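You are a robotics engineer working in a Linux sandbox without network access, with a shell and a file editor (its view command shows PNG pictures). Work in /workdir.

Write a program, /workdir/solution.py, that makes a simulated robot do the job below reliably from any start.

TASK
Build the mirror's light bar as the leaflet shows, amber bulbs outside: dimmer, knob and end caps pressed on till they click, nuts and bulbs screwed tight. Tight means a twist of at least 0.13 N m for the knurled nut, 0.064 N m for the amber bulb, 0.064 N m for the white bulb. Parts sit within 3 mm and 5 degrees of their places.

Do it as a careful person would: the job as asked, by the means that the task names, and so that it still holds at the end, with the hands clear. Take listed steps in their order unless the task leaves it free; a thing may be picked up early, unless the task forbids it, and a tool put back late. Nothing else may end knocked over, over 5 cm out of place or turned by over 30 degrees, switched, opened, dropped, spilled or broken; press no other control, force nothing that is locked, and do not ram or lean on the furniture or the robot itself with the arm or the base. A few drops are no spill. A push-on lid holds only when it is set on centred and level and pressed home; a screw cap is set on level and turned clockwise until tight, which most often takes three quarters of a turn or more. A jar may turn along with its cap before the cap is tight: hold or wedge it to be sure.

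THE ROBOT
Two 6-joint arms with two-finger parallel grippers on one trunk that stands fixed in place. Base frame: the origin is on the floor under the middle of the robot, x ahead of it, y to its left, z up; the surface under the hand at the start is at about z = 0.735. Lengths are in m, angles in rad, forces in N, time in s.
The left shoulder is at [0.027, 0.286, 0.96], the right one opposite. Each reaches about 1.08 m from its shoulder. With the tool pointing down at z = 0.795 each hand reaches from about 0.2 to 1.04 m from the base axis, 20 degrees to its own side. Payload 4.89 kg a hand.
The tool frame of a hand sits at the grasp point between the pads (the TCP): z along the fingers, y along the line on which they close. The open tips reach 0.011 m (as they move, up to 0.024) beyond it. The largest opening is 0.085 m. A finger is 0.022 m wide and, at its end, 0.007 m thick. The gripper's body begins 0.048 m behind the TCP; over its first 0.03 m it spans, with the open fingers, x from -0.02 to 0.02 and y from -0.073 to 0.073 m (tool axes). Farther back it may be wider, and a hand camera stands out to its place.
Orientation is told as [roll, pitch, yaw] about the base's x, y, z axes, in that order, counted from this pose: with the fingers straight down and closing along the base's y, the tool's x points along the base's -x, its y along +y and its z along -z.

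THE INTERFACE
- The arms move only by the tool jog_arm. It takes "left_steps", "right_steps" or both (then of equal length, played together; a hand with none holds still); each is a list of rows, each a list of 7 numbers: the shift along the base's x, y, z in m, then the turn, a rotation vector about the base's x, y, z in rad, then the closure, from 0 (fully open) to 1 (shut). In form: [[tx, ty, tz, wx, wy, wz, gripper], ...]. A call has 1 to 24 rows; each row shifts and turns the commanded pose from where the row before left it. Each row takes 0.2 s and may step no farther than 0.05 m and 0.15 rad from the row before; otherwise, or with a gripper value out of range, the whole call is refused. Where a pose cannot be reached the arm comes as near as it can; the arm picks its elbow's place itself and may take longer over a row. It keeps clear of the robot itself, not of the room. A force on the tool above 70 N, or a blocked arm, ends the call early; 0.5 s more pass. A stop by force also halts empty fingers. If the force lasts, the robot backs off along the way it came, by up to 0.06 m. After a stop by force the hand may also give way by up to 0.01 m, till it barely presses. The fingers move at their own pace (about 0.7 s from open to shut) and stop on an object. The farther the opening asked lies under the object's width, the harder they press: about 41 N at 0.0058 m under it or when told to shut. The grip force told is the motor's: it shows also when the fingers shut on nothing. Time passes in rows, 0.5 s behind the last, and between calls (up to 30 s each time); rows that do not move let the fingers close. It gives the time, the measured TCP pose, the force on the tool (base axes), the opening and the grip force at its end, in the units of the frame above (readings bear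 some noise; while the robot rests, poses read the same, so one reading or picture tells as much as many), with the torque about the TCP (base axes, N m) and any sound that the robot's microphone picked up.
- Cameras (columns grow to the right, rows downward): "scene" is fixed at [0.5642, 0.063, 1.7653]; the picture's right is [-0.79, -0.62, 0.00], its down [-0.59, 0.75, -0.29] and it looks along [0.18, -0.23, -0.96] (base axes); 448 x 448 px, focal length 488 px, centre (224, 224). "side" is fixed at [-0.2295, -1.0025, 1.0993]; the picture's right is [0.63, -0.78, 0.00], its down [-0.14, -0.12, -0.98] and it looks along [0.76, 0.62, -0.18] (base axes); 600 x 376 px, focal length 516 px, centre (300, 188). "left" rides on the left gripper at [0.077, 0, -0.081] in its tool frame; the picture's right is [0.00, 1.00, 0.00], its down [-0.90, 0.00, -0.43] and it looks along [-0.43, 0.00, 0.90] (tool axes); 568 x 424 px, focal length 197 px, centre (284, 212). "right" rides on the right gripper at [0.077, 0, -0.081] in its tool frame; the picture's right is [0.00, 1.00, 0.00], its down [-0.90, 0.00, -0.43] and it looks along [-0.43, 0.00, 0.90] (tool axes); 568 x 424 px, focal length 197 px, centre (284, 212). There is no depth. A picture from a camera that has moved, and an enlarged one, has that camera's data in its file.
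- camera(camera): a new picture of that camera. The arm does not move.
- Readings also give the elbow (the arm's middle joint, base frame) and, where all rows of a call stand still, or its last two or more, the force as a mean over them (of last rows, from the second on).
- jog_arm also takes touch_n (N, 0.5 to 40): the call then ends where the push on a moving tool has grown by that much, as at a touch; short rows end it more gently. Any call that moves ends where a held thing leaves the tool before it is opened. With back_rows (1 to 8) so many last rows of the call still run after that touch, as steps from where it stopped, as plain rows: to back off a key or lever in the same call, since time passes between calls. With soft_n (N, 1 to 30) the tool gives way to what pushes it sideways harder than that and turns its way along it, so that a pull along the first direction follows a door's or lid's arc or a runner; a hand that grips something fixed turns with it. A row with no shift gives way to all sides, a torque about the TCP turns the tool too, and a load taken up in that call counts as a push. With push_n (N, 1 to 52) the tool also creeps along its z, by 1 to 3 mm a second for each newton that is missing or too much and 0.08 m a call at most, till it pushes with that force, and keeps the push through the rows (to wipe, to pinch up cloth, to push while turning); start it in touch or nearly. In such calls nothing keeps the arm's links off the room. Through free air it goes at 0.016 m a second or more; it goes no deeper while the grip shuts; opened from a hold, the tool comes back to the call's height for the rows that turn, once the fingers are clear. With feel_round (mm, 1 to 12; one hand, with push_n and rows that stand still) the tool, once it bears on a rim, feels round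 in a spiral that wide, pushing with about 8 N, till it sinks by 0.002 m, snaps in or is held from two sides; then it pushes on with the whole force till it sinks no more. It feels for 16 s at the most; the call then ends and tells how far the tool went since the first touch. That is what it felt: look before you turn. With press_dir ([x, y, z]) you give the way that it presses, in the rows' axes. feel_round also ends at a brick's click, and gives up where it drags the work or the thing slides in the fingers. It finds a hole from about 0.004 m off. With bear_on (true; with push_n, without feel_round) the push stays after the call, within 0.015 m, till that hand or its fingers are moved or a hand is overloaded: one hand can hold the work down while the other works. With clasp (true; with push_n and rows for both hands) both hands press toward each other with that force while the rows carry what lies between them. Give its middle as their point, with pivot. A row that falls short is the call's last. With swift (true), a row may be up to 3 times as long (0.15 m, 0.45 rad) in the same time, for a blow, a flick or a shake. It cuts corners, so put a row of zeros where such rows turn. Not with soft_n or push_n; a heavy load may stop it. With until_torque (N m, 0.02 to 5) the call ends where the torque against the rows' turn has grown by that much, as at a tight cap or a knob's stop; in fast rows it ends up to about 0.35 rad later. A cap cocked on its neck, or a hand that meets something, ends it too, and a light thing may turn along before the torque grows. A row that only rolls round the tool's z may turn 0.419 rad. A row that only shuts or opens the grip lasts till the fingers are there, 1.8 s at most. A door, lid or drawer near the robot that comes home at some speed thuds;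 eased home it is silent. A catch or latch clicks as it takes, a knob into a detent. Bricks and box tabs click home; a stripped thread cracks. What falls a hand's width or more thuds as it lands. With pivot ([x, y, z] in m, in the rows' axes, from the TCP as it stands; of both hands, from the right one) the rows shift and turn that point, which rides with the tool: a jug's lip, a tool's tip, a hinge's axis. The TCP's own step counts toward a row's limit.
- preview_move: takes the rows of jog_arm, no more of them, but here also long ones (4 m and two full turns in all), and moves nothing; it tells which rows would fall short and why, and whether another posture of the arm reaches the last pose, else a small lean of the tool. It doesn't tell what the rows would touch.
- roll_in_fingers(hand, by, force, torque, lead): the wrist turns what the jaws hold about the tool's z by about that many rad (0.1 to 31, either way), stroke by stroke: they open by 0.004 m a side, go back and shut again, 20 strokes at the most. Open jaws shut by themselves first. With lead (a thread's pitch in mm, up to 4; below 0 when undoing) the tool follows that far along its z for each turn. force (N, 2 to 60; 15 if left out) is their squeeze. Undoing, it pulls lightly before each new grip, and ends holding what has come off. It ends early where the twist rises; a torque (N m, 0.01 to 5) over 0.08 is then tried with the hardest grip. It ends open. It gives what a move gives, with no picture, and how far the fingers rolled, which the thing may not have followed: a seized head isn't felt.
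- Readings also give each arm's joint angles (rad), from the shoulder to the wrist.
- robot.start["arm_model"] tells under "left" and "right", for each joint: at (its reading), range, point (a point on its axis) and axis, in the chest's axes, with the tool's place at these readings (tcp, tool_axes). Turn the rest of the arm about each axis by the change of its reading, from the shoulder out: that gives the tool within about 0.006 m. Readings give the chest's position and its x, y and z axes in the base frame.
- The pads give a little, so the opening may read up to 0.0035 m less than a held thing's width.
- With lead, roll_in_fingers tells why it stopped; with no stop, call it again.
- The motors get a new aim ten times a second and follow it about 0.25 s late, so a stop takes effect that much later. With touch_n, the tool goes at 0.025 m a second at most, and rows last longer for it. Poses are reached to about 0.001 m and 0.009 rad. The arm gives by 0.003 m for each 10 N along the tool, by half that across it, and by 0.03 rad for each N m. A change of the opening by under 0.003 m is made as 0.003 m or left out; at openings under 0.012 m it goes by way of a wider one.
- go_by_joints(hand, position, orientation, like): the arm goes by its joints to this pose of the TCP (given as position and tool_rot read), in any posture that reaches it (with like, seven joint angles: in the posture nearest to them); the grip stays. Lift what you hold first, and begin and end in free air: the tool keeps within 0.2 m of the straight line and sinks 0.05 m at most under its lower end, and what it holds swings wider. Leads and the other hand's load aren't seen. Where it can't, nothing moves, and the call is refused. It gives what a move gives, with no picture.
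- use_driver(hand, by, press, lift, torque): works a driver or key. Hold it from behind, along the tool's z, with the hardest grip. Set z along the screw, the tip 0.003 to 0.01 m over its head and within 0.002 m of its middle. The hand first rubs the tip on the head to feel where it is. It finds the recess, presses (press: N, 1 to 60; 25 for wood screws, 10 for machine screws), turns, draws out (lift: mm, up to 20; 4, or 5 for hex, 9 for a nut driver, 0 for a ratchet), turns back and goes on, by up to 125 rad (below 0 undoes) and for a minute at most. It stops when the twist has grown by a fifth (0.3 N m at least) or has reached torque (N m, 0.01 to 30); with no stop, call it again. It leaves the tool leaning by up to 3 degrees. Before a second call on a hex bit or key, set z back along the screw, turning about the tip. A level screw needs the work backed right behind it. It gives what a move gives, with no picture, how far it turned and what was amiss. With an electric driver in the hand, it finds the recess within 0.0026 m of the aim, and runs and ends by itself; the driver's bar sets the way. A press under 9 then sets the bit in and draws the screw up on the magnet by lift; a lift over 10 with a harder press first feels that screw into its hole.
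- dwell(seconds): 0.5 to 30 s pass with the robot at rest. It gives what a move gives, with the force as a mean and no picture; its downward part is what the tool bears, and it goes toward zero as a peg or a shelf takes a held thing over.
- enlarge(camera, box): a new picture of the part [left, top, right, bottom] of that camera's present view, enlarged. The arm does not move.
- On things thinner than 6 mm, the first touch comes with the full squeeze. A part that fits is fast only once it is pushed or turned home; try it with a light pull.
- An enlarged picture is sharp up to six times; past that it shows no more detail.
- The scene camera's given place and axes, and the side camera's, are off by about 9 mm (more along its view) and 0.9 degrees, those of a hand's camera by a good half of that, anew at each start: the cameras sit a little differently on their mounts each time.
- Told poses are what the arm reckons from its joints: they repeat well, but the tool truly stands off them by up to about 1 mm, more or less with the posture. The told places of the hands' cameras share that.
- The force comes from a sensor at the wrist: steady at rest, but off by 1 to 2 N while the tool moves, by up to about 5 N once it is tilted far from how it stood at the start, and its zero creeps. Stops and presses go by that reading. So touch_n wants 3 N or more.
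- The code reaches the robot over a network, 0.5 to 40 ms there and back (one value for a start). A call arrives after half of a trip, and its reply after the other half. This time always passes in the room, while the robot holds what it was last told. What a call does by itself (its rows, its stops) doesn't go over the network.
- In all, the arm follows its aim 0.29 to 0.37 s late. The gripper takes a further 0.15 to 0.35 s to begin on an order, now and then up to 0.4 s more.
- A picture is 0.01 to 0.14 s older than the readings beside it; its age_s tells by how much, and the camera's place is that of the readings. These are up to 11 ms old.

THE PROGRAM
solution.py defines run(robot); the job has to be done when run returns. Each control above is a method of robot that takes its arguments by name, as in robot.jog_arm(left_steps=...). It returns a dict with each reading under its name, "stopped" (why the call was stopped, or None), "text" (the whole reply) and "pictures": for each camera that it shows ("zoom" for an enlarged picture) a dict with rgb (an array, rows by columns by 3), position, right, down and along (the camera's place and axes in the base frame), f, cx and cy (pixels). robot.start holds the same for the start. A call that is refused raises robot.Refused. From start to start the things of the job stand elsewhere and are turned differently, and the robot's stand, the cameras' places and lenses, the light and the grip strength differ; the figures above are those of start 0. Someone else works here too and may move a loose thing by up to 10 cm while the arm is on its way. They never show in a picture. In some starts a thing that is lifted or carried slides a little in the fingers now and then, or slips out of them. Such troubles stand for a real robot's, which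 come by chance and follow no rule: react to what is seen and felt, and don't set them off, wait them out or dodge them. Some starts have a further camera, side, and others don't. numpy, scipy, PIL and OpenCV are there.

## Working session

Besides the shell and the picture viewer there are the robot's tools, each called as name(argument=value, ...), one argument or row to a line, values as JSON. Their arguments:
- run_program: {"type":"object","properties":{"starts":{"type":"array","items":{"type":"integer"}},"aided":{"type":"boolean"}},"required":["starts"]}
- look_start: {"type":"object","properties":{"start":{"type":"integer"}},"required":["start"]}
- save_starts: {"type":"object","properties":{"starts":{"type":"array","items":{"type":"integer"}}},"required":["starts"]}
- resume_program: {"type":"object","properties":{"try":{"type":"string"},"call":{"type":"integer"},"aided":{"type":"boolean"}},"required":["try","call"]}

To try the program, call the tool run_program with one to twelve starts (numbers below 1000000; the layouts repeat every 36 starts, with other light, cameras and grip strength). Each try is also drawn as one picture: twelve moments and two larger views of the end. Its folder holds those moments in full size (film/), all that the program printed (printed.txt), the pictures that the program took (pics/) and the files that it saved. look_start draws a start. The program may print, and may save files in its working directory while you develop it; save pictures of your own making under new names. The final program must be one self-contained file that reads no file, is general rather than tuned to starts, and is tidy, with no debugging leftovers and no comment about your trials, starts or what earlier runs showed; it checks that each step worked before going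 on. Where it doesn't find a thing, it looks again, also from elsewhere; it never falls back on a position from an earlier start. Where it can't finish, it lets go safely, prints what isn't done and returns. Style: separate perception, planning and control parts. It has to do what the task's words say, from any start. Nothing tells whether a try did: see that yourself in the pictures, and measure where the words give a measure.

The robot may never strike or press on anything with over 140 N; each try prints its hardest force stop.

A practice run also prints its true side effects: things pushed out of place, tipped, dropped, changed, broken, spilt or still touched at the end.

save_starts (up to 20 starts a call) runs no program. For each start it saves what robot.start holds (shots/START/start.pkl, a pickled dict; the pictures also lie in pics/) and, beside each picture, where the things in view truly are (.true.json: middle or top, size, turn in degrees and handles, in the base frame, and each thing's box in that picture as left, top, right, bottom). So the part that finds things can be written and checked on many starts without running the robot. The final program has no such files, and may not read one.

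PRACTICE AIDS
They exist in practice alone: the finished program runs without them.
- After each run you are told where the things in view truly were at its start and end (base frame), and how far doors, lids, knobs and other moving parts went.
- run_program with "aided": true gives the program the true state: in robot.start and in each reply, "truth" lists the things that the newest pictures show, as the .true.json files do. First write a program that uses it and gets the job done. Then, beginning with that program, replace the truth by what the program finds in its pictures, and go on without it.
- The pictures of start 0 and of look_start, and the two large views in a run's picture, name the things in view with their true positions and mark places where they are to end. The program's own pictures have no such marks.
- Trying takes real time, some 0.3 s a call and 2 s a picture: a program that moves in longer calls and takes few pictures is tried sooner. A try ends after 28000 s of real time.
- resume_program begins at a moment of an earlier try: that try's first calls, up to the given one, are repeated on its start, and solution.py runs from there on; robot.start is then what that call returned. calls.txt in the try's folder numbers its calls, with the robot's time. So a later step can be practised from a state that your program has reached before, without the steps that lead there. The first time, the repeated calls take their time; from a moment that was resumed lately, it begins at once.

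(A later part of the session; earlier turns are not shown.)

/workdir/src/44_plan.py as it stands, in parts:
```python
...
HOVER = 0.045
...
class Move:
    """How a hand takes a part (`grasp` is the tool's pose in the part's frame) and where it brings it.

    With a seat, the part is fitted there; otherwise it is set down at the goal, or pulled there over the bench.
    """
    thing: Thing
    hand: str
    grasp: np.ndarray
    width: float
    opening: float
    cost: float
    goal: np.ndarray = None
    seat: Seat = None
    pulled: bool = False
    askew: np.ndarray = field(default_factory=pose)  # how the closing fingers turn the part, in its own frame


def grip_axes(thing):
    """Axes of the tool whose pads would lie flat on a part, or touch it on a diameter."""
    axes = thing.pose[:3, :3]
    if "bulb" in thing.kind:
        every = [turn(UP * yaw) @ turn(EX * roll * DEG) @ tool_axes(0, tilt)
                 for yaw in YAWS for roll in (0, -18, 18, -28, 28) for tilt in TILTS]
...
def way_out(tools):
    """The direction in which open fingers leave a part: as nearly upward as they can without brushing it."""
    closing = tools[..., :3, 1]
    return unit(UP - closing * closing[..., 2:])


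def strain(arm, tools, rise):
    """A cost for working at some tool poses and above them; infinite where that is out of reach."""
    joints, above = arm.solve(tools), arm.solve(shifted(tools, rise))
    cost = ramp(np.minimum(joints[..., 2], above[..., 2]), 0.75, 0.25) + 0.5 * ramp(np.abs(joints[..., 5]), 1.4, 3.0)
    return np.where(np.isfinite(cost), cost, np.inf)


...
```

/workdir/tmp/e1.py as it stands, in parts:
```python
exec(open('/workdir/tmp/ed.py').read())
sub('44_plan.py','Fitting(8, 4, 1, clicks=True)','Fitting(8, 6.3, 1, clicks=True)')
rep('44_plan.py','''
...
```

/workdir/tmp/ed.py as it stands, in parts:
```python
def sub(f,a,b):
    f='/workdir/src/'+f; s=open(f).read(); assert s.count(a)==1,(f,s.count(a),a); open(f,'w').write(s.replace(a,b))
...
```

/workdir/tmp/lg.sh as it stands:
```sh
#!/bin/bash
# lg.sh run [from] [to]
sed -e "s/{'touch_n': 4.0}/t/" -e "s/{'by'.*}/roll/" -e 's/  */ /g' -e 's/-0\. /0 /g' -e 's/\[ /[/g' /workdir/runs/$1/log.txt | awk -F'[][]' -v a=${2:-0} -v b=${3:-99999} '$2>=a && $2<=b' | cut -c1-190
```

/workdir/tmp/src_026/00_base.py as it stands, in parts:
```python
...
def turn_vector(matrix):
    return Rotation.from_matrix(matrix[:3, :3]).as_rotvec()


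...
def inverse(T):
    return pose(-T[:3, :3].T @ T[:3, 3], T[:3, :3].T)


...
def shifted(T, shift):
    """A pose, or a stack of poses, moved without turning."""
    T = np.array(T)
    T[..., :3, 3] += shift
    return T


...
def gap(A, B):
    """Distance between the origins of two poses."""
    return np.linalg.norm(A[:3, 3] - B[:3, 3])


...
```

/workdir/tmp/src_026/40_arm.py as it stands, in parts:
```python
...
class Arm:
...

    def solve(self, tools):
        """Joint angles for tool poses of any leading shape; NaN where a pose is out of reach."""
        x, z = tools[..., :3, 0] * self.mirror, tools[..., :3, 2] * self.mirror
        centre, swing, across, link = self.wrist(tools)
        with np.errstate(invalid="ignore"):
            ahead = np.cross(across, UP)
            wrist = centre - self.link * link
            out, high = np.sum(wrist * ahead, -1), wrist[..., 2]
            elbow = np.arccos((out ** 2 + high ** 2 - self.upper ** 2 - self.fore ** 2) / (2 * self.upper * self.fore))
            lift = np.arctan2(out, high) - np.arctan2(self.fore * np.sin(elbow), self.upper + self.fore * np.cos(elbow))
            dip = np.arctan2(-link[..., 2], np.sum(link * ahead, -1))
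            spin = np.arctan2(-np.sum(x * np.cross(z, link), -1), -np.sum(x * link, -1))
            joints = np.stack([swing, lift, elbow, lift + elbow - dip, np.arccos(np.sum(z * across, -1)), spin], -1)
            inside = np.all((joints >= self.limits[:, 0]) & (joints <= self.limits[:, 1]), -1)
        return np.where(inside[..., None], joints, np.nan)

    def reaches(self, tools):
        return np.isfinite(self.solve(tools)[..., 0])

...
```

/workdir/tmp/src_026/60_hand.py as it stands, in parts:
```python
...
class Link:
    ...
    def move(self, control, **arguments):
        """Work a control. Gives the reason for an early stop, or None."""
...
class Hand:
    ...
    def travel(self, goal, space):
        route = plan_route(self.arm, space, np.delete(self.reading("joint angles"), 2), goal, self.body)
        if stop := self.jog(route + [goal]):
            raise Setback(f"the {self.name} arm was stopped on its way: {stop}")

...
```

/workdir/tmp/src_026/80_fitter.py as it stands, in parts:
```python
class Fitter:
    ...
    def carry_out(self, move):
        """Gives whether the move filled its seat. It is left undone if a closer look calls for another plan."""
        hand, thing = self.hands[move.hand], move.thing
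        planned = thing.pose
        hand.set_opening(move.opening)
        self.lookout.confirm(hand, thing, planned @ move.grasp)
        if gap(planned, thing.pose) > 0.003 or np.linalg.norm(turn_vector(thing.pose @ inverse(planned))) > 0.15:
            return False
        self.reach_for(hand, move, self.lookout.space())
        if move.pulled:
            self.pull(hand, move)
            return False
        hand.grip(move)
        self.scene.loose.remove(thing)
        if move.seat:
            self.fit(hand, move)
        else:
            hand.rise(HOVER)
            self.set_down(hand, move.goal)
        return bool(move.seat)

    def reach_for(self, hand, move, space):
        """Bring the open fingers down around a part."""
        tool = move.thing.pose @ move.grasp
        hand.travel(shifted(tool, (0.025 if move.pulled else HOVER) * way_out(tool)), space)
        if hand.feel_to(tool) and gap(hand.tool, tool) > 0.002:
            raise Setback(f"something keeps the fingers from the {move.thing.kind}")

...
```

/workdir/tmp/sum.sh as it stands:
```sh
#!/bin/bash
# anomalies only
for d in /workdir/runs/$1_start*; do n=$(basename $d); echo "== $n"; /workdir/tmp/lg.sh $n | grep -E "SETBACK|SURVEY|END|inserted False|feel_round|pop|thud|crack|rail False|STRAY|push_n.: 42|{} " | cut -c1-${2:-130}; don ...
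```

```bash
cd /workdir; tmp/sum.sh 026 120; tmp/lg.sh 026_start15 | grep -B12 "SETBACK" | cut -c1-150; tmp/lg.sh 026_start21 | grep -B5 "SETBACK" | cut -c1-150;  tmp/lg.sh 026_start10 | grep -B5 "SETBACK" | cut -c1-150
```

```text
== 026_start10
[39] SURVEY 140s [0.8271, -0.1127] 89.4 19 19 cov:0.95 rac:0.69 kno:0.97 sle:0.92 sle:0.90 sle:0.90 sle:0.89 nut:0.88 ca
[167] SETBACK the cap is not where it was
[209] SURVEY 439s [0.8263, -0.1119] 89.1 15 15 rac:0.67 sle:0.99 kno:0.95 sle:0.94 cap:0.92 sle:0.89 sle:0.85 cap:0.83 w
[326] rail False [0.8 -0.3 0. ] 0.12 sup 0.74 n 31 [1.87 0.4 ]
[606] END 970s
== 026_start15
[40] SURVEY 138s [0.8494, -0.1675] 88.5 19 18 cov:0.82 rac:0.95 sle:0.98 cap:0.96 sle:0.95 kno:0.94 sle:0.93 sle:0.91 nu
[139] SETBACK a place is out of reach
[181] SURVEY 428s [0.8496, -0.1671] 88.5 15 15 rac:0.97 cap:0.94 sle:0.93 sle:0.93 sle:0.92 sle:0.91 kno:0.88 amb:0.79 w
[184] SETBACK a place is out of reach
[227] SURVEY 493s [0.8498, -0.1673] 88.5 15 15 rac:0.96 sle:0.98 cap:0.96 sle:0.93 sle:0.92 sle:0.91 kno:0.88 amb:0.79 a
[381] rail False [-0.4 0. 0 ] -0.17 sup 0.98 n 42 [1.56 0.31]
[521] rail False [0.5 0.1 0. ] -0.06 sup 1.00 n 37 [1.15 0.65]
[660] END 1085s
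== 026_start21
[39] SURVEY 142s [0.836, -0.1159] 90.3 19 19 cov:0.93 rac:0.78 sle:0.99 kno:0.99 sle:0.98 cap:0.95 nut:0.94 sle:0.94 cap
[114] SETBACK the nut is not where it was
[155] SURVEY 332s [0.8357, -0.115] 90.1 16 16 rac:0.71 sle:0.99 sle:0.99 sle:0.98 kno:0.96 cap:0.93 cap:0.87 nut:0.85 sl
[265] SETBACK the cap is not where it was
[309] SURVEY 554s [0.8354, -0.1142] 90.3 13 13 rac:0.78 sle:0.99 sle:0.98 sle:0.82 sle:0.82 whi:0.81 amb:0.80 ros:0.80 r
[352] rail False [0.1 -0.4 0. ] -0.11 sup 0.77 n 30 [1.87 0.39]
[598] l {'push_n': 8, 'feel_round': 5} z 130.9 F [-0.4 4.8 2. ] op 0.0423 it sank and bears again, or is held from two s
[612] END 1038s
== 026_start5
[40] SURVEY 143s [0.8306, -0.2649] 90.5 19 19 cov:0.88 rac:0.75 sle:0.99 sle:0.97 sle:0.96 cap:0.96 nut:0.96 cap:0.93 nu
[520] END 867s
[126] rail True [-0.2 0.2 0.3] 0.08 sup 0.89 n 128 [0.45 0.1 ]
[128] held nut fit [-0.2 0.4 0.7 0 -0.2 0 ] sup 1.00 n 33 spread [0.7 0.3 0.8 0.6 1.7 0.6]
[130] r t z 73.4 F [0.5 -0.9 0.7] op 0.0176 TOUCH stopped in row 4 (right hand)=the force on the tool changed by as much as was asked; the commanded p
[130] feel err [0.2 0.1 2.3 0.1 0 -0.1]
[130] inserted True [0.2 0.1 4.3 0.1 0 -0.1]
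[131] r roll z 72.3 F [0.3 -0.2 0.1] op 0.0279 fingers rolled=19.373 strokes=7
[132] r roll z 71.4 F [0.5 -0.9 -0.4] op 0.0279 fingers rolled=15.708 strokes=6
[133] r roll z 71.0 F [-0.2 -1.3 -0.1] op 0.0279 the twist at the wrist rose to the torque asked for fingers rolled=2.443 strokes=3
[136] rail True [0.7 0.4 0.2] -0.04 sup 0.81 n 55 [0.43 0.25]
[136] seated? [-0.1 -0.1 -0.2 -0.1 0. 0 ] 1.00
[136] MOVE 368s cap right at [0.955, -0.395] tilt 45,45 cost 6.0 -> [0.704, -0.206]
[139] part cap [-0.3 0 -0.1 0. 0 1.1] merit 0.42 sup 0.79
[139] SETBACK a place is out of reach
[163] rail True [-0.3 -0.2 0.6] -0.01 sup 0.81 n 1199 [0.13 0.13]
[181] rail True [0. 0.2 0.3] -0.05 sup 0.85 n 3128 [0.06 0.06]
[181] seated? [0. 0. 0. 0. 0. 0.] 0.00
[181] seated? [0.7 -0.3 0 0.1 0.2 0.1] 0.13
[181] seated? [0.1 -0.8 8. -0.8 0.1 -0.1] 0.17
[181] SURVEY 428s [0.8496, -0.1671] 88.5 15 15 rac:0.97 cap:0.94 sle:0.93 sle:0.93 sle:0.92 sle:0.91 kno:0.88 amb:0.79 whi:0.77 ros:0.77 ros:0.77 ros:
[181] MOVE 428s cap right at [0.955, -0.396] tilt 45,45 cost 6.7 -> [0.702, -0.206]
[184] part cap [-0.4 0. -0.1 0. 0. 0.7] merit 0.43 sup 0.82
[184] SETBACK a place is out of reach
[109] rail True [-0.8 0.2 0.2] -0.03 sup 0.93 n 64 [0.39 0.25]
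[109] seated? [0. -0.1 -0.1 -0.1 0. 0 ] 1.00
[109] MOVE 271s nut right at [0.732, -0.152] tilt 0,0 cost 0.2 -> the nut at +95 mm
[112] part nut [0. 0. 0. 0. 0. 0.] merit 0.00 sup 0.00
[114] part nut [0. 0. 0. 0. 0. 0.] merit 0.00 sup 0.00
[114] SETBACK the nut is not where it was
--
[257] l t z 26.8 F [0. 1.4 -2. ] op 0.0281 TOUCH stopped in row 5 (left hand)=the force on the tool changed by as much as was asked; the commanded pos
[257] feel err [-0.2 0.1 3.8 0.3 0 0.1]
[259] MOVE 494s cap left at [0.648, 0.334] tilt 45,45 cost 5.0 -> [0.64, 0.106]
[263] part cap [3.9 -0.2 0 0. 0. 0.2] merit 0.27 sup 0.47
[265] part cap [4.2 -0.4 0 0. 0. -0.5] merit 0.29 sup 0.40
[265] SETBACK the cap is not where it was
[158] l t z 28.5 F [-0.6 -0.9 1. ] op 0.0172 TOUCH stopped in row 5 (left hand)=the force on the tool changed by as much as was asked; the commanded p
[158] feel err [0.7 -0.4 3.7 0.1 0 -0.1]
[160] MOVE 374s cap right at [0.734, -0.462] tilt 45,45 cost 5.1 -> [0.732, -0.142]
[165] part cap [0. 0. 0. 0. 0. 0.] merit 0.00 sup 0.00
[167] part cap [0. 0. 0. 0. 0. 0.] merit 0.00 sup 0.00
[167] SETBACK the cap is not where it was
```

View /workdir/runs/026_start15/film.png

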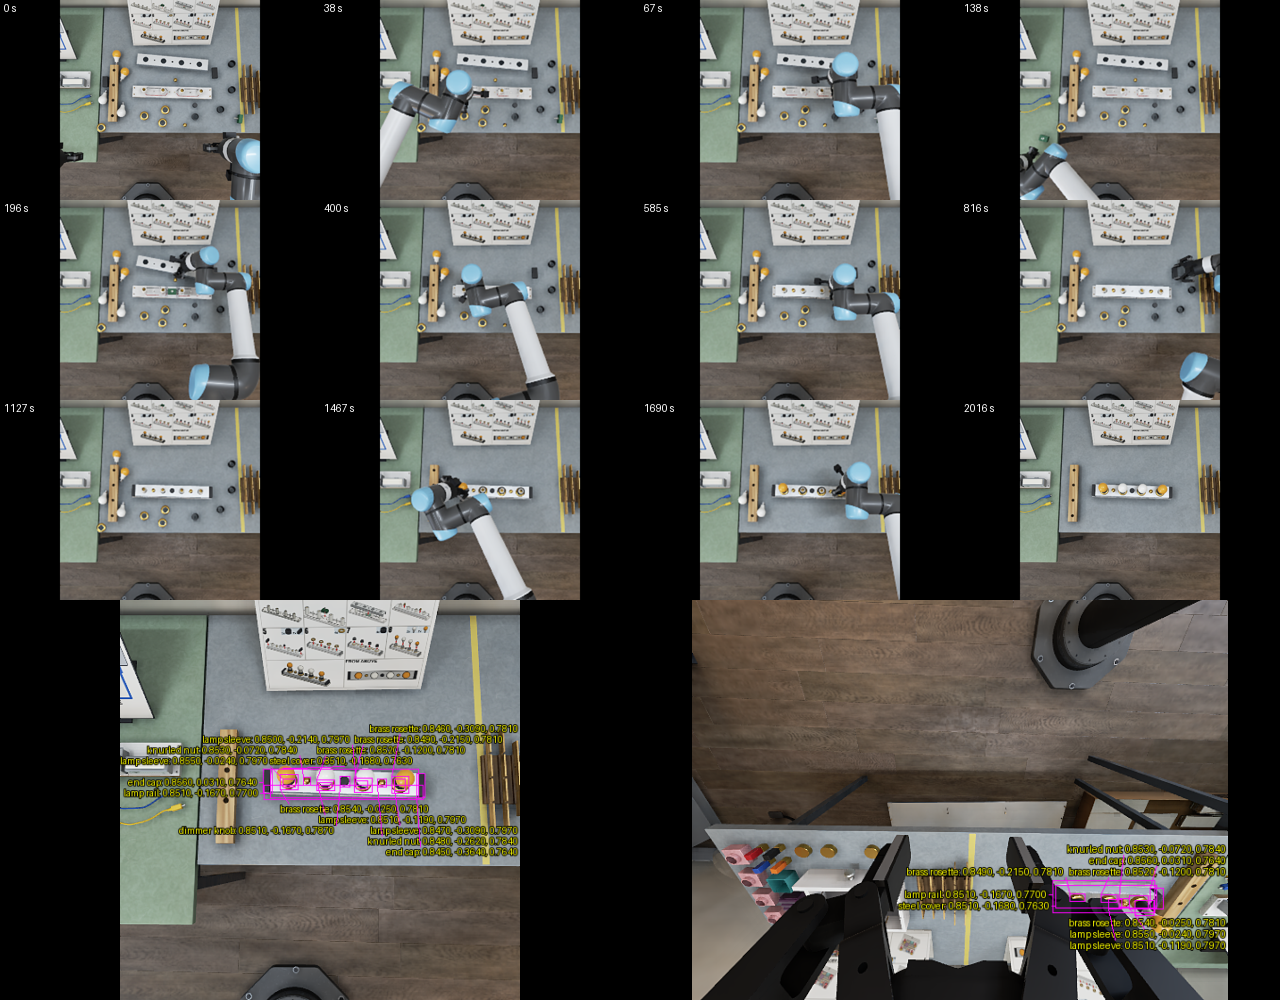

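```bash
cd /workdir && free -m | head -2; nproc; python3 - <<'E'
exec(open('/workdir/tmp/ed.py').read())
sub('40_arm.py','''    def solve(self, tools):
        """Joint angles for tool poses of any leading shape; NaN where a pose is out of reach."""''','''    def solve(self, tools, spare=0.0):
        """Joint angles for tool poses of any leading shape; NaN where a joint would have less travel left than `spare`."""''')
sub('40_arm.py','(joints >= self.limits[:, 0]) & (joints <= self.limits[:, 1])','(joints >= self.limits[:, 0] + spare) & (joints <= self.limits[:, 1] - spare)')
sub('44_plan.py','arm.solve(tools), arm.solve(shifted(tools, rise))','arm.solve(tools, 0.035), arm.solve(shifted(tools, rise), 0.035)')
sub('80_fitter.py','''        if gap(planned, thing.pose) > 0.003 or np.linalg.norm(turn_vector(thing.pose @ inverse(planned))) > 0.15:
            return False
''','''        turned = np.linalg.norm(turn_vector(thing.pose @ inverse(planned)))
        if gap(planned, thing.pose) > 0.003 or turned > 0.15 or not hand.arm.reaches(move.approach):
            return False
''')
sub('80_fitter.py','''        hand.travel(shifted(tool, (0.025 if move.pulled else HOVER) * way_out(tool)), space)
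''','''        hand.travel(move.approach, space)
''')
sub('44_plan.py','''  # how the closing fingers turn the part, in its own frame
''','''  # how the closing fingers turn the part, in its own frame

    @property
    def approach(self):
        """The tool's pose before it comes down around the part."""
        tool = self.thing.pose @ self.grasp
        return shifted(tool, (0.025 if self.pulled else HOVER) * way_out(tool))
''')
E
python3 tmp/p1.py; MS=5 ./dev.sh
```

```text
               total        used        free      shared  buff/cache   available
Mem:            3984         337        3567          13         308        3646
2
0 26s dim:R3.4(45,45)> cap:R5.0(45,45)> amb:L0.0(0,1)> cap:R4.5(45,45)> whi:L4.1(37,36)
5 28s dim:R3.4(45,45)> cap:R6.5> cap:R4.9(53,37)> kno:R2.5(12,12)> amb:L0.8(37,37)> cap:R6.5(45,45)> whi:L3.9(18,69)
9 29s dim:R3.4(45,45)> cap:R6.9(12,12)> cap:L6.9> cap:R5.0(45,45)> cap:R4.9(53,37)> amb:R3.4(48,38)
10 32s dim:R4.8> dim:R3.3(45,45)> cap:L3.1(25,25)> cap:R6.3> cap:R5.0(45,45)> whi:L3.4(0,71)n amb:L5.2(41,38)>
12 31s dim:R7.1(37,53)> nut:R2.2(12,12)> cap:R4.9(53,37)> cap:R6.8(12,12)> cap:L4.7(45,45)>
15 26s dim:R3.7(45,45)> cov:R-3.6(25,25)skew0pull0.04 cap:R6.4(37,53)> cap:L9.0(12,12)n> cap:L5.1(53,37)> amb:L3.9(37,34)> amb:L4.8(22,19)n> whi:L3.1(30,57)
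16 34s dim:R3.5(45,45)> sle:R0.2(12,12)> cov:R-2.6(25,25)skew0pull0.04 cap:R0.3> kno:R0.8(12,12)> cov:L-0.9(35,35)skew0pull0.03 cov:R-1.3(25,25)skew0pull0.03 cap:R6.9(37,53)> cap:L6.2> cap:R4.5(53,37)> amb:L5.0(30,69)
21 25s dim:R3.3(45,45)> cap:R6.9> cap:R4.9(53,37)> cap:L3.9(37,37)skew30> cap:L5.0(45,45)> whi:L3.1(28,69) amb:L3.3(28,66)
26 23s dim:R4.9> dim:R3.4(45,45)>
32 28s dim:R3.3(37,53)> cap:R8.3(12,12)> cap:R5.8(45,45)> whi:L3.5(37,38)
33 32s dim:R3.4(45,45)> cap:L8.5(25,25)> cap:R6.9> cap:R5.1(53,37)> cap:L5.7(53,37)>
34 27s dim:R4.9> dim:R3.4(45,45)> cap:R7.1> cap:L7.8(25,25)> cap:R5.0(45,45)> cap:L4.9(53,37)>
2325 solution.py
```

run_program(
  starts=[17,18,19,20,22,23],
)

```text
start 17: the program ran to its end; ended at 1606 s after 516 calls; force stops 0; side effects: none; picture: runs/027_start17/film.png
truly, at the start (base frame, m): lamp rail middle [0.782, -0.269, 0.77], turned -86.0 degrees; steel cover middle [0.908, -0.252, 0.748], turned -101.0 degrees; brass rosette middle [0.687, -0.037, 0.74], turned -61.0 degrees; lamp sleeve middle [0.746, -0.543, 0.746], turned 21.0 degrees; brass rosette middle [0.643, -0.228, 0.74], turned 89.0 degrees; lamp sleeve middle [0.647, -0.532, 0.746], turned -102.0 degrees; brass rosette middle [0.654, -0.145, 0.74], turned -126.0 degrees; lamp sleeve middle [0.914, -0.528, 0.746], turned 80.0 degrees; brass rosette middle [0.636, -0.359, 0.74], turned 102.0 degrees; lamp sleeve middle [0.815, -0.584, 0.746], turned 148.0 degrees; dimmer module middle [0.683, -0.458, 0.75], turned -44.0 degrees; knurled nut middle [0.6, -0.441, 0.743], turned 115.0 degrees; end cap middle [0.779, -0.023, 0.749], turned -110.0 degrees; knurled nut middle [0.598, -0.54, 0.743], turned -66.0 degrees; end cap middle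 [0.914, -0.597, 0.743], turned 143.0 degrees; dimmer knob middle [0.606, -0.6, 0.743], turned 47.0 degrees
truly, at the end (base frame, m): lamp rail middle [0.782, -0.271, 0.77], turned -92.0 degrees; steel cover middle [0.782, -0.271, 0.763], turned -92.0 degrees; brass rosette middle [0.786, -0.129, 0.781], turned -45.0 degrees; lamp sleeve middle [0.78, -0.319, 0.797], turned -36.0 degrees; brass rosette middle [0.779, -0.319, 0.781], turned 36.0 degrees; lamp sleeve middle [0.783, -0.224, 0.797], turned -115.0 degrees; brass rosette middle [0.783, -0.224, 0.781], turned -10.0 degrees; lamp sleeve middle [0.786, -0.129, 0.797], turned 91.0 degrees; brass rosette middle [0.776, -0.414, 0.781], turned -16.0 degrees; lamp sleeve middle [0.776, -0.414, 0.797], turned -124.0 degrees; dimmer module middle [0.782, -0.271, 0.77], turned -92.0 degrees; knurled nut middle [0.785, -0.176, 0.784], turned 28.0 degrees; end cap middle [0.789, -0.074, 0.764], turned -92.0 degrees; knurled nut middle [0.778, -0.366, 0.784], turned -151.0 degrees; end cap middle [0.775, -0.469, 0.764], turned 88.0 degrees; dimmer knob middle [0.782, -0.271, 0.787], turned -61.0 degrees
Setback: no way is found to bring the cap at +198 mm.
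The light bar is built.

start 18: the program ran to its end; ended at 1824 s after 596 calls; force stops 0; side effects: none; picture: runs/027_start18/film.png
truly, at the start (base frame, m): lamp rail middle [0.808, -0.101, 0.77], turned -95.0 degrees; steel cover middle [0.916, -0.154, 0.748], turned -90.0 degrees; brass rosette middle [0.708, 0.015, 0.74], turned 76.0 degrees; lamp sleeve middle [0.67, -0.354, 0.746], turned -74.0 degrees; brass rosette middle [0.655, -0.205, 0.74], turned -11.0 degrees; lamp sleeve middle [0.721, -0.233, 0.746], turned 19.0 degrees; brass rosette middle [0.718, -0.095, 0.74], turned 177.0 degrees; lamp sleeve middle [1.103, -0.446, 0.746], turned -100.0 degrees; brass rosette middle [0.631, -0.127, 0.74], turned -84.0 degrees; lamp sleeve middle [1.002, -0.364, 0.746], turned 95.0 degrees; dimmer module middle [0.789, -0.357, 0.75], turned 166.0 degrees; knurled nut middle [0.629, -0.271, 0.743], turned -108.0 degrees; end cap middle [0.946, 0.089, 0.743], turned -128.0 degrees; knurled nut middle [0.834, -0.421, 0.743], turned 40.0 degrees; end cap middle [0.7, -0.455, 0.743], turned 72.0 degrees; dimmer knob middle [0.725, -0.286, 0.743], turned -105.0 degrees
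truly, at the end (base frame, m): lamp rail middle [0.812, -0.102, 0.77], turned -95.0 degrees; steel cover middle [0.812, -0.102, 0.763], turned -95.0 degrees; brass rosette middle [0.823, 0.041, 0.781], turned -49.0 degrees; lamp sleeve middle [0.815, -0.055, 0.797], turned -93.0 degrees; brass rosette middle [0.8, -0.244, 0.781], turned 92.0 degrees; lamp sleeve middle [0.822, 0.04, 0.797], turned -4.0 degrees; brass rosette middle [0.815, -0.054, 0.781], turned -51.0 degrees; lamp sleeve middle [0.801, -0.244, 0.797], turned -94.0 degrees; brass rosette middle [0.808, -0.148, 0.781], turned 12.0 degrees; lamp sleeve middle [0.808, -0.149, 0.797], turned 91.0 degrees; dimmer module middle [0.812, -0.102, 0.77], turned 86.0 degrees; knurled nut middle [0.819, -0.007, 0.784], turned -149.0 degrees; end cap middle [0.796, -0.298, 0.764], turned 86.0 degrees; knurled nut middle [0.804, -0.196, 0.784], turned -75.0 degrees; end cap middle [0.828, 0.095, 0.764], turned 86.0 degrees; dimmer knob middle [0.812, -0.102, 0.787], turned -96.0 degrees
Setback: the rosette is not between the fingers.
The light bar is built.

start 19: the program ran to its end; ended at 1625 s after 483 calls; force stops 0; side effects: none; picture: runs/027_start19/film.png
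truly, at the start (base frame, m): lamp rail middle [0.71, -0.125, 0.77], turned -86.0 degrees; steel cover middle [0.855, -0.133, 0.748], turned -87.0 degrees; brass rosette middle [0.606, 0.253, 0.74], turned 161.0 degrees; lamp sleeve middle [0.538, -0.489, 0.746], turned 146.0 degrees; brass rosette middle [0.526, -0.201, 0.74], turned -14.0 degrees; lamp sleeve middle [0.711, -0.371, 0.746], turned 16.0 degrees; brass rosette middle [0.517, 0.06, 0.74], turned 95.0 degrees; lamp sleeve middle [0.817, -0.394, 0.746], turned 102.0 degrees; brass rosette middle [0.601, -0.304, 0.74], turned -93.0 degrees; lamp sleeve middle [0.894, -0.367, 0.746], turned -179.0 degrees; dimmer module middle [0.563, -0.367, 0.75], turned 7.0 degrees; knurled nut middle [0.613, -0.241, 0.743], turned 175.0 degrees; end cap middle [0.851, 0.088, 0.749], turned -79.0 degrees; knurled nut middle [0.623, -0.388, 0.743], turned -30.0 degrees; end cap middle [0.904, -0.426, 0.743], turned 127.0 degrees; dimmer knob middle [0.692, -0.448, 0.743], turned 77.0 degrees
truly, at the end (base frame, m): lamp rail middle [0.709, -0.127, 0.77], turned -86.0 degrees; steel cover middle [0.709, -0.126, 0.763], turned -86.0 degrees; brass rosette middle [0.698, 0.015, 0.781], turned -165.0 degrees; lamp sleeve middle [0.718, -0.269, 0.797], turned 105.0 degrees; brass rosette middle [0.712, -0.174, 0.781], turned -68.0 degrees; lamp sleeve middle [0.705, -0.08, 0.797], turned 167.0 degrees; brass rosette middle [0.705, -0.079, 0.781], turned 9.0 degrees; lamp sleeve middle [0.712, -0.173, 0.797], turned -178.0 degrees; brass rosette middle [0.718, -0.268, 0.781], turned 30.0 degrees; lamp sleeve middle [0.699, 0.015, 0.797], turned -160.0 degrees; dimmer module middle [0.709, -0.127, 0.77], turned 94.0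 degrees; knurled nut middle [0.702, -0.032, 0.784], turned -112.0 degrees; end cap middle [0.695, 0.07, 0.764], turned -86.0 degrees; knurled nut middle [0.715, -0.222, 0.784], turned -177.0 degrees; end cap middle [0.722, -0.324, 0.764], turned 94.0 degrees; dimmer knob middle [0.709, -0.127, 0.787], turned -175.0 degrees
The light bar is built.

start 20: the program ran to its end; ended at 1805 s after 568 calls; force stops 0; side effects: none; picture: runs/027_start20/film.png
truly, at the start (base frame, m): lamp rail middle [0.723, -0.203, 0.77], turned -94.0 degrees; steel cover middle [0.841, -0.173, 0.748], turned -91.0 degrees; brass rosette middle [0.573, 0.062, 0.74], turned -151.0 degrees; lamp sleeve middle [0.537, -0.408, 0.746], turned -56.0 degrees; brass rosette middle [0.573, -0.267, 0.74], turned -79.0 degrees; lamp sleeve middle [0.631, -0.331, 0.746], turned -90.0 degrees; brass rosette middle [0.537, -0.177, 0.74], turned -157.0 degrees; lamp sleeve middle [0.619, -0.422, 0.746], turned -83.0 degrees; brass rosette middle [0.614, -0.145, 0.74], turned -126.0 degrees; lamp sleeve middle [0.693, -0.469, 0.746], turned -103.0 degrees; dimmer module middle [0.934, -0.514, 0.75], turned 157.0 degrees; knurled nut middle [0.535, -0.545, 0.743], turned -138.0 degrees; end cap middle [0.74, 0.211, 0.743], turned 8.0 degrees; knurled nut middle [0.503, -0.288, 0.743], turned -163.0 degrees; end cap middle [0.843, -0.42, 0.743], turned -94.0 degrees; dimmer knob middle [0.56, -0.327, 0.743], turned -151.0 degrees
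truly, at the end (base frame, m): lamp rail middle [0.706, -0.204, 0.77], turned -100.0 degrees; steel cover middle [0.707, -0.203, 0.763], turned -100.0 degrees; brass rosette middle [0.732, -0.063, 0.781], turned -146.0 degrees; lamp sleeve middle [0.714, -0.157, 0.797], turned 57.0 degrees; brass rosette middle [0.68, -0.343, 0.781], turned -86.0 degrees; lamp sleeve middle [0.732, -0.064, 0.797], turned -115.0 degrees; brass rosette middle [0.697, -0.25, 0.781], turned 76.0 degrees; lamp sleeve middle [0.698, -0.251, 0.797], turned -136.0 degrees; brass rosette middle [0.715, -0.157, 0.781], turned -107.0 degrees; lamp sleeve middle [0.68, -0.344, 0.797], turned 128.0 degrees; dimmer module middle [0.707, -0.204, 0.77], turned 80.0 degrees; knurled nut middle [0.689, -0.297, 0.784], turned 172.0 degrees; end cap middle [0.742, -0.009, 0.764], turned 79.0 degrees; knurled nut middle [0.723, -0.11, 0.784], turned -45.0 degrees; end cap middle [0.67, -0.398, 0.764], turned 80.0 degrees; dimmer knob middle [0.707, -0.204, 0.787], turned -161.0 degrees
Setback: the rail is not where it was.
The light bar is built.

start 22: the program ran to its end; ended at 1762 s after 555 calls; force stops 0; side effects: none; picture: runs/027_start22/film.png
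truly, at the start (base frame, m): lamp rail middle [0.778, -0.077, 0.77], turned -94.0 degrees; steel cover middle [0.882, -0.074, 0.748], turned -91.0 degrees; brass rosette middle [0.69, 0.169, 0.74], turned 8.0 degrees; lamp sleeve middle [0.59, -0.433, 0.746], turned -146.0 degrees; brass rosette middle [0.609, 0.082, 0.74], turned 99.0 degrees; lamp sleeve middle [0.585, -0.207, 0.746], turned 99.0 degrees; brass rosette middle [0.587, 0.006, 0.74], turned -18.0 degrees; lamp sleeve middle [0.786, -0.389, 0.746], turned -112.0 degrees; brass rosette middle [0.593, -0.111, 0.74], turned 11.0 degrees; lamp sleeve middle [0.657, -0.185, 0.746], turned 15.0 degrees; dimmer module middle [0.592, -0.307, 0.75], turned 164.0 degrees; knurled nut middle [0.636, -0.252, 0.743], turned 30.0 degrees; end cap middle [0.902, 0.171, 0.743], turned -85.0 degrees; knurled nut middle [0.697, -0.071, 0.743], turned 138.0 degrees; end cap middle [0.908, -0.368, 0.743], turned -8.0 degrees; dimmer knob middle [0.696, -0.354, 0.743], turned 117.0 degrees
truly, at the end (base frame, m): lamp rail middle [0.78, -0.075, 0.77], turned -94.0 degrees; steel cover middle [0.78, -0.076, 0.763], turned -94.0 degrees; brass rosette middle [0.79, 0.067, 0.781], turned 23.0 degrees; lamp sleeve middle [0.769, -0.218, 0.797], turned 150.0 degrees; brass rosette middle [0.783, -0.028, 0.781], turned 83.0 degrees; lamp sleeve middle [0.783, -0.028, 0.797], turned 51.0 degrees; brass rosette middle [0.776, -0.123, 0.781], turned 71.0 degrees; lamp sleeve middle [0.776, -0.123, 0.797], turned 47.0 degrees; brass rosette middle [0.77, -0.218, 0.781], turned 42.0 degrees; lamp sleeve middle [0.789, 0.067, 0.797], turned -107.0 degrees; dimmer module middle [0.78, -0.075, 0.77], turned 86.0 degrees;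 knurled nut middle [0.773, -0.17, 0.784], turned -40.0 degrees; end cap middle [0.793, 0.122, 0.764], turned 86.0 degrees; knurled nut middle [0.786, 0.02, 0.784], turned -139.0 degrees; end cap middle [0.766, -0.272, 0.764], turned -94.0 degrees; dimmer knob middle [0.78, -0.075, 0.787], turned 130.0 degrees
Setback: no way is found to bring the sleeve at +142 mm.
The light bar is built.

start 23: the program ran to its end; ended at 1666 s after 527 calls; force stops 0; side effects: none; picture: runs/027_start23/film.png
truly, at the start (base frame, m): lamp rail middle [0.74, -0.115, 0.77], turned -93.0 degrees; steel cover middle [0.83, -0.125, 0.748], turned 89.0 degrees; brass rosette middle [0.597, 0.115, 0.74], turned -70.0 degrees; lamp sleeve middle [0.606, -0.45, 0.746], turned 95.0 degrees; brass rosette middle [0.643, 0.037, 0.74], turned -86.0 degrees; lamp sleeve middle [0.714, -0.422, 0.746], turned 83.0 degrees; brass rosette middle [0.586, -0.048, 0.74], turned -64.0 degrees; lamp sleeve middle [0.903, -0.248, 0.746], turned -119.0 degrees; brass rosette middle [0.571, -0.141, 0.74], turned 156.0 degrees; lamp sleeve middle [0.646, -0.143, 0.746], turned -31.0 degrees; dimmer module middle [0.63, -0.387, 0.75], turned -108.0 degrees; knurled nut middle [0.643, -0.259, 0.743], turned -141.0 degrees; end cap middle [0.938, -0.158, 0.743], turned 27.0 degrees; knurled nut middle [0.574, -0.28, 0.743], turned 59.0 degrees; end cap middle [0.798, -0.413, 0.743], turned -150.0 degrees; dimmer knob middle [0.889, -0.379, 0.743], turned 160.0 degrees
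truly, at the end (base frame, m): lamp rail middle [0.738, -0.116, 0.77], turned -93.0 degrees; steel cover middle [0.739, -0.115, 0.763], turned 87.0 degrees; brass rosette middle [0.746, 0.027, 0.781], turned -148.0 degrees; lamp sleeve middle [0.731, -0.258, 0.797], turned 105.0 degrees; brass rosette middle [0.74, -0.068, 0.781], turned 41.0 degrees; lamp sleeve middle [0.735, -0.163, 0.797], turned -103.0 degrees; brass rosette middle [0.736, -0.164, 0.781], turned 41.0 degrees; lamp sleeve middle [0.74, -0.068, 0.797], turned -139.0 degrees; brass rosette middle [0.731, -0.258, 0.781], turned -117.0 degrees; lamp sleeve middle [0.746, 0.027, 0.797], turned 44.0 degrees; dimmer module middle [0.739, -0.116, 0.77], turned 88.0 degrees; knurled nut middle [0.743, -0.021, 0.784], turned 76.0 degrees; end cap middle [0.749, 0.081, 0.764], turned 87.0 degrees; knurled nut middle [0.733, -0.211, 0.784], turned 126.0 degrees; end cap middle [0.728, -0.313, 0.764], turned -93.0 degrees; dimmer knob middle [0.739, -0.116, 0.787], turned 176.0 degrees
The light bar is built.
```

```bash
cd /workdir; tmp/sum.sh 027 110 | grep -v "rail False"; for s in 17 18 20 22; do echo "#### $s"; tmp/lg.sh 027_start$s | grep -B7 "SETBACK" | cut -c1-140; done
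```

```text
== 027_start17
[40] SURVEY 199s [0.7825, -0.2693] 93.9 19 18 cov:0.90 rac:0.57 sle:0.98 sle:0.92 sle:0.91 sle:0.91 kno:0.89 c
[194] SETBACK no way is found to bring the cap at +198 mm
[236] SURVEY 528s [0.7824, -0.2702] 93.7 13 13 rac:0.59 sle:0.96 sle:0.93 sle:0.89 sle:0.88 ros:0.83 ros:0.79 
[257] r {'push_n': 11, 'feel_round': 3} z 40.5 F [-0.1 0.1 1.9] op 0.0579 snap it sank and bears again, or is 
[516] END 1024s
== 027_start18
[39] SURVEY 200s [0.8083, -0.1008] 85.3 19 19 cov:0.94 rac:0.71 sle:0.99 cap:0.98 sle:0.98 sle:0.97 cap:0.96 k
[325] l {} z 101.5 F [-0.9 1. 0. ] op 0.0384 the held thing left the tool stopped in row 5 (left hand)=the hel
[325] SETBACK the rosette is not between the fingers
[368] SURVEY 659s [0.81, -0.0992] 85.3 11 11 rac:0.79 sle:0.99 sle:0.98 sle:0.92 whi:0.86 ros:0.85 ros:0.84 sl
[596] END 1070s
== 027_start19
[39] SURVEY 193s [0.71, -0.1252] 93.6 19 19 cov:0.85 rac:0.91 sle:0.98 sle:0.97 kno:0.94 sle:0.94 cap:0.93 whi
[483] END 976s
== 027_start20
[40] SURVEY 196s [0.723, -0.2033] 86.1 19 19 cov:0.91 rac:0.65 sle:0.99 sle:0.99 cap:0.98 kno:0.95 sle:0.94 nu
[444] SETBACK the rail is not where it was
[492] SURVEY 846s [0.7062, -0.2043] 79.4 3 3 rac:0.77 amb:0.78 whi:0.74 whi:0.65
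[568] END 1068s
== 027_start22
[39] SURVEY 202s [0.778, -0.0776] 85.4 19 18 cov:0.83 rac:0.63 kno:0.99 nut:0.94 cap:0.94 nut:0.93 sle:0.93 ca
[388] SETBACK no way is found to bring the sleeve at +142 mm
[430] SURVEY 708s [0.7782, -0.0784] 85.9 5 5 rac:0.63 whi:0.92 amb:0.82 whi:0.71 amb:0.45 sle:0.41
[555] END 1039s
== 027_start23
[39] SURVEY 204s [0.7394, -0.1148] 87.3 19 19 cov:0.96 rac:0.95 kno:0.99 sle:0.98 sle:0.97 cap:0.96 cap:0.93 s
[527] END 1025s
#### 17
[186] r t z 72.4 F [-0.2 0.3 1.2] op 0.023 TOUCH stopped in row 5 (right hand)=the force on the tool changed by as much as was asked; the co
[186] feel err [0.3 -0.1 4.3 -0.1 0.1 0.3]
[186] inserted True [0.3 -0.2 1.3 -0.1 0.1 0.3]
[187] r {'push_n': 26} z 69.8 F [-6.7 -0.4 25.2] op 0.023 snap 
[190] eased z 69.9 [-0.1 0.5 1. ]
[194] rail True [-0.3 0 -0.2] -0.07 sup 0.91 n 111 [0.19 0.12]
[194] seated? [0.1 0.4 -0.3 -0.1 0 0. ] 1.00
[194] SETBACK no way is found to bring the cap at +198 mm
#### 18
[315] MOVE 596s rosette left at [0.708, 0.016] tilt 0,0 cost 0.0 -> the rosette at +142 mm
[320] part rosette [-0.7 0.4 0.1 0 0. -1. ] merit 0.73 sup 0.97
[322] l t z 24.5 F [0. 1.1 -0.2] op 0.06 
[322] feel err [0. -0.1 0.7 0. 0 0.2]
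[322] grip err [0. -0.1 0.7 0. 0 0.2]
[323] opening -1.2 force 22.4
[325] l {} z 101.5 F [-0.9 1. 0. ] op 0.0384 the held thing left the tool stopped in row 5 (left hand)=the held thing left the tool; the com
[325] SETBACK the rosette is not between the fingers
#### 20
[437] opening -0.1 force 28.2
[440] held white bulb fit [0.3 0.4 0.3 -0.5 4.6 0.4] sup 0.55 n 79 spread [0.6 0.2 0.1 1.1 2.3 5.1]
[440] rail False [-1.5 0.5 0 ] -0.29 sup 0.06 n 13 [0.79 1.54]
[442] held white bulb fit [0.2 0.1 -0.4 1. 0.8 -0.9] sup 0.35 n 51 spread [0.6 0.3 0.8 3.2 2.6 3.9]
[442] rail False [-1. -1.7 0. ] -0.24 sup 0.18 n 46 [0.32 0.54]
[444] held white bulb fit [0.2 0.2 -0.2 0.2 0.2 0.7] sup 0.58 n 84 spread [0.5 0.2 0.5 3. 2.1 3.6]
[444] rail False [-1.7 0.9 0 ] 0.37 sup 0.21 n 29 [0.6 0.34]
[444] SETBACK the rail is not where it was
#### 22
[380] rail True [0.6 0.2 -0.4] 0.02 sup 0.95 n 271 [0.14 0.14]
[382] held sleeve fit [-0.2 -0.3 0 0. -0.2 0. ] sup 0.97 n 66 spread [0.4 0.2 0.5 0.6 1.6 0.6]
[384] r t z 79.5 F [0.8 -0.7 1.2] op 0.0348 TOUCH stopped in row 7 (right hand)=the force on the tool changed by as much as was asked; the c
[384] feel err [-0.3 0 3.6 -0.1 0. 0.1]
[384] inserted True [-0.3 -0.1 0.6 -0.1 0. 0.1]
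[388] rail True [0.2 -0.1 -0.5] -0.04 sup 0.97 n 245 [0.15 0.15]
[388] seated? [-1.1 -0.3 2.6 0 -0.5 0. ] 0.82
[388] SETBACK no way is found to bring the sleeve at +142 mm
```

```bash
cd /workdir && tmp/lg.sh 027_start17 194 300 | grep -vE "held|eased" | cut -c1-125 | head -48; echo; tmp/lg.sh 027_start20 405 440 | cut -c1-125; tmp/lg.sh 027_start22 430 450 | grep -E "MOVE|part"
```

```text
[194] rail True [-0.3 0 -0.2] -0.07 sup 0.91 n 111 [0.19 0.12]
[194] seated? [0.1 0.4 -0.3 -0.1 0 0. ] 1.00
[194] SETBACK no way is found to bring the cap at +198 mm
[218] rail True [0.5 0.4 -0.1] 0.04 sup 0.86 n 1318 [0.09 0.11]
[236] rail True [-0.2 0. -0.1] 0.03 sup 0.88 n 3362 [0.05 0.06]
[236] seated? [-0.2 0 -0.4 0.1 0. 0.1] 0.24
[236] SURVEY 528s [0.7824, -0.2702] 93.7 13 13 rac:0.59 sle:0.96 sle:0.93 sle:0.89 sle:0.88 ros:0.83 ros:0.79 ros:0.79 whi:0.
[236] MOVE 529s cap right at [0.779, -0.024] tilt 0,0 cost 2.1 -> the cap at +198 mm
[239] part cap [1.5 1.6 0 0. 0 -4.2] merit 0.23 sup 0.31
[241] part cap [0. -1. 0 0. 0. 1.4] merit 0.39 sup 0.52
[243] r t z 25.2 F [-0.2 0.4 0.6] op 0.0717 
[243] feel err [0.5 0.2 0.2 0.3 0. 0.4]
[243] grip err [0.5 0.2 0.2 0.3 0. 0.4]
[244] opening -0.1 force 27.5
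[247] rail True [0.8 0.8 -0.3] 0.1 sup 0.97 n 101 [0.54 0.11]
[251] r t z 56.9 F [0. 0.1 0.7] op 0.0579 
[251] feel err [0.2 0.3 -0.1 -0.2 0.2 0. ]
[253] r t z 51.4 F [0.1 -0.2 0.4] op 0.0579 TOUCH stopped in row 3 (right hand)=the force on the tool changed by as much as w
[253] feel err [0.3 -0.7 14.4 0.4 -0.1 0. ]
[254] r {'push_n': 11} z 51.2 F [-2.1 -1.1 10.2] op 0.0579 
[257] inserted True [0.9 -1.7 0.5 0. -0.2 -0.1]
[261] rail True [0.7 0.1 -0.1] -0.22 sup 0.89 n 87 [0.47 0.14]
[261] seated? [0. -0.2 -0.6 0. 0.5 -0.2] 1.00
[261] MOVE 555s rosette right at [0.687, -0.037] tilt 0,0 cost 0.0 -> the rosette at +142 mm
[264] part rosette [0.9 -0.2 0.1 0. 0 -0.7] merit 0.70 sup 0.94
[266] r t z 24.2 F [-0.1 0.3 0.2] op 0.0602 
[266] feel err [0.1 0. 0.3 -0.2 0. -0.1]
[266] grip err [0.1 0. 0.3 -0.2 0. -0.1]
[267] opening -1.5 force 22.0
[270] rail True [-0.3 -0.6 -0.1] -0.16 sup 0.88 n 123 [0.25 0.11]
[274] r t z 65.1 F [0.1 -0.1 1.1] op 0.0445 TOUCH stopped in row 9 (right hand)=the force on the tool changed by as much as w
[274] feel err [0 0.9 3.1 -0.3 0.1 0. ]
[274] inserted True [0 0.8 0.1 -0.3 0.1 0. ]
[278] rail True [0 -0.1 0. ] 0.14 sup 0.81 n 212 [0.18 0.12]
[278] seated? [0.6 0.7 0.1 -0.4 0.1 0. ] 0.98
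[278] MOVE 570s rosette right at [0.654, -0.145] tilt 0,0 cost 0.1 -> the rosette at +48 mm
[281] part rosette [0.5 -1.2 0.1 0. 0 -0.5] merit 0.74 sup 0.99
[283] r t z 23.4 F [0.1 0.1 0.6] op 0.0595 
[283] feel err [-0.3 0. -0.6 -0.1 -0.1 0 ]
[283] grip err [-0.3 0. -0.6 -0.1 -0.1 0 ]
[284] opening -0.6 force 27.0
[287] rail True [0.2 0.3 -0.1] 0.01 sup 0.95 n 226 [0.09 0.12]
[291] r t z 64.1 F [-0.3 0. 1.2] op 0.0454 TOUCH stopped in row 9 (right hand)=the force on the tool changed by as much as wa
[291] feel err [-0.1 0.2 3. -0.2 0.2 0.1]
[291] inserted True [-0.2 0.1 0. -0.2 0.2 0.1]
[295] rail True [-0.4 -0.4 0 ] -0.05 sup 0.95 n 270 [0.09 0.11]
[295] seated? [0.7 0.2 -0.2 -0.3 0.2 0 ] 0.95
[295] MOVE 584s rosette right at [0.635, -0.36] tilt 0,0 cost 0.0 -> the rosette at -142 mm

[405] r t z 78.6 F [0.1 -0.6 1.9] op 0.0347 TOUCH stopped in row 7 (right hand)=the force on the tool changed by as much as w
[405] feel err [0.4 0 3.2 0.2 0.1 0.4]
[405] inserted True [0.4 0. 0.2 0.2 0.1 0.4]
[409] rail True [0.2 0.1 0.1] 0.01 sup 1.00 n 311 [0.08 0.14]
[409] seated? [-0.2 0.1 0.1 -0.1 0 0. ] 0.81
[409] MOVE 695s amber bulb left at [0.654, 0.138] tilt 0,0 cost 0.0 -> the amber bulb at +142 mm
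[413] part amber bulb [0.4 -0.1 0. 0 0. -1.5] merit 0.45 sup 0.99
[415] l t z 73.5 F [0. -0.2 0.2] op 0.058 
[415] feel err [-0.1 0 0.1 0 0.2 -0.1]
[415] grip err [-0.1 0 0.1 0 0.2 -0.1]
[416] opening 0.5 force 27.2
[420] held amber bulb fit [0.8 0.1 -0.5 0 0.2 1.7] sup 0.74 n 106 spread [0.3 0.1 0.4 1.7 1. 3.5]
[420] rail True [-0.8 0.1 0.1] -0.43 sup 0.88 n 92 [0.78 0.14]
[422] held amber bulb fit [0.3 0.1 -0.4 0 0. -0.4] sup 0.79 n 114 spread [0.3 0.1 0.3 0.7 0.7 3.4]
[424] l t z 127.2 F [-0.1 0.5 0.6] op 0.0445 TOUCH stopped in row 5 (left hand)=the force on the tool changed by as much as w
[424] feel err [0. -0.1 4.4 0.1 0. -0.2]
[424] inserted True [0. -0.1 9.8 0.1 0. -0.2]
[425] l roll z 121.5 F [-0.9 0.5 0.2] op 0.0648 fingers rolled=17.104 strokes=6
[426] l roll z 121.6 F [-0.2 0. -0.9] op 0.0648 the twist at the wrist rose to the torque asked for fingers rolled=1.396 stro
[429] rail False [1.9 -2. 0. ] -0.8 sup 0.34 n 43 [2.01 0.28]
[429] seated? [-0.3 -2.2 1.2 0. 0. 0 ] 1.00
[429] MOVE 779s white bulb right at [0.605, -0.05] tilt 37,37 cost 0.8 -> the white bulb at -48 mm
[434] part white bulb [0.2 0.1 0. 0. 0. 0.5] merit 0.60 sup 0.80
[436] r t z 28.6 F [-0.3 -1.1 1.8] op 0.0576 
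[436] feel err [-0.8 1.1 -0.2 -0.4 -0.2 0.3]
[436] grip err [-0.8 1.1 -0.2 -0.4 -0.2 0.3]
[437] opening -0.1 force 28.2
[440] held white bulb fit [0.3 0.4 0.3 -0.5 4.6 0.4] sup 0.55 n 79 spread [0.6 0.2 0.1 1.1 2.3 5.1]
[440] rail False [-1.5 0.5 0 ] -0.29 sup 0.06 n 13 [0.79 1.54]
[430] MOVE 709s sleeve left at [0.659, -0.184] tilt 12,12 cost 0.1 -> the sleeve at +142 mm
[435] part sleeve [-2.1 -2. 0 0. 0 0.2] merit 0.63 sup 0.84
[449] MOVE 731s amber bulb left at [0.779, 0.298] tilt 25,49 cost 2.9 -> the amber bulb at +142 mm
```

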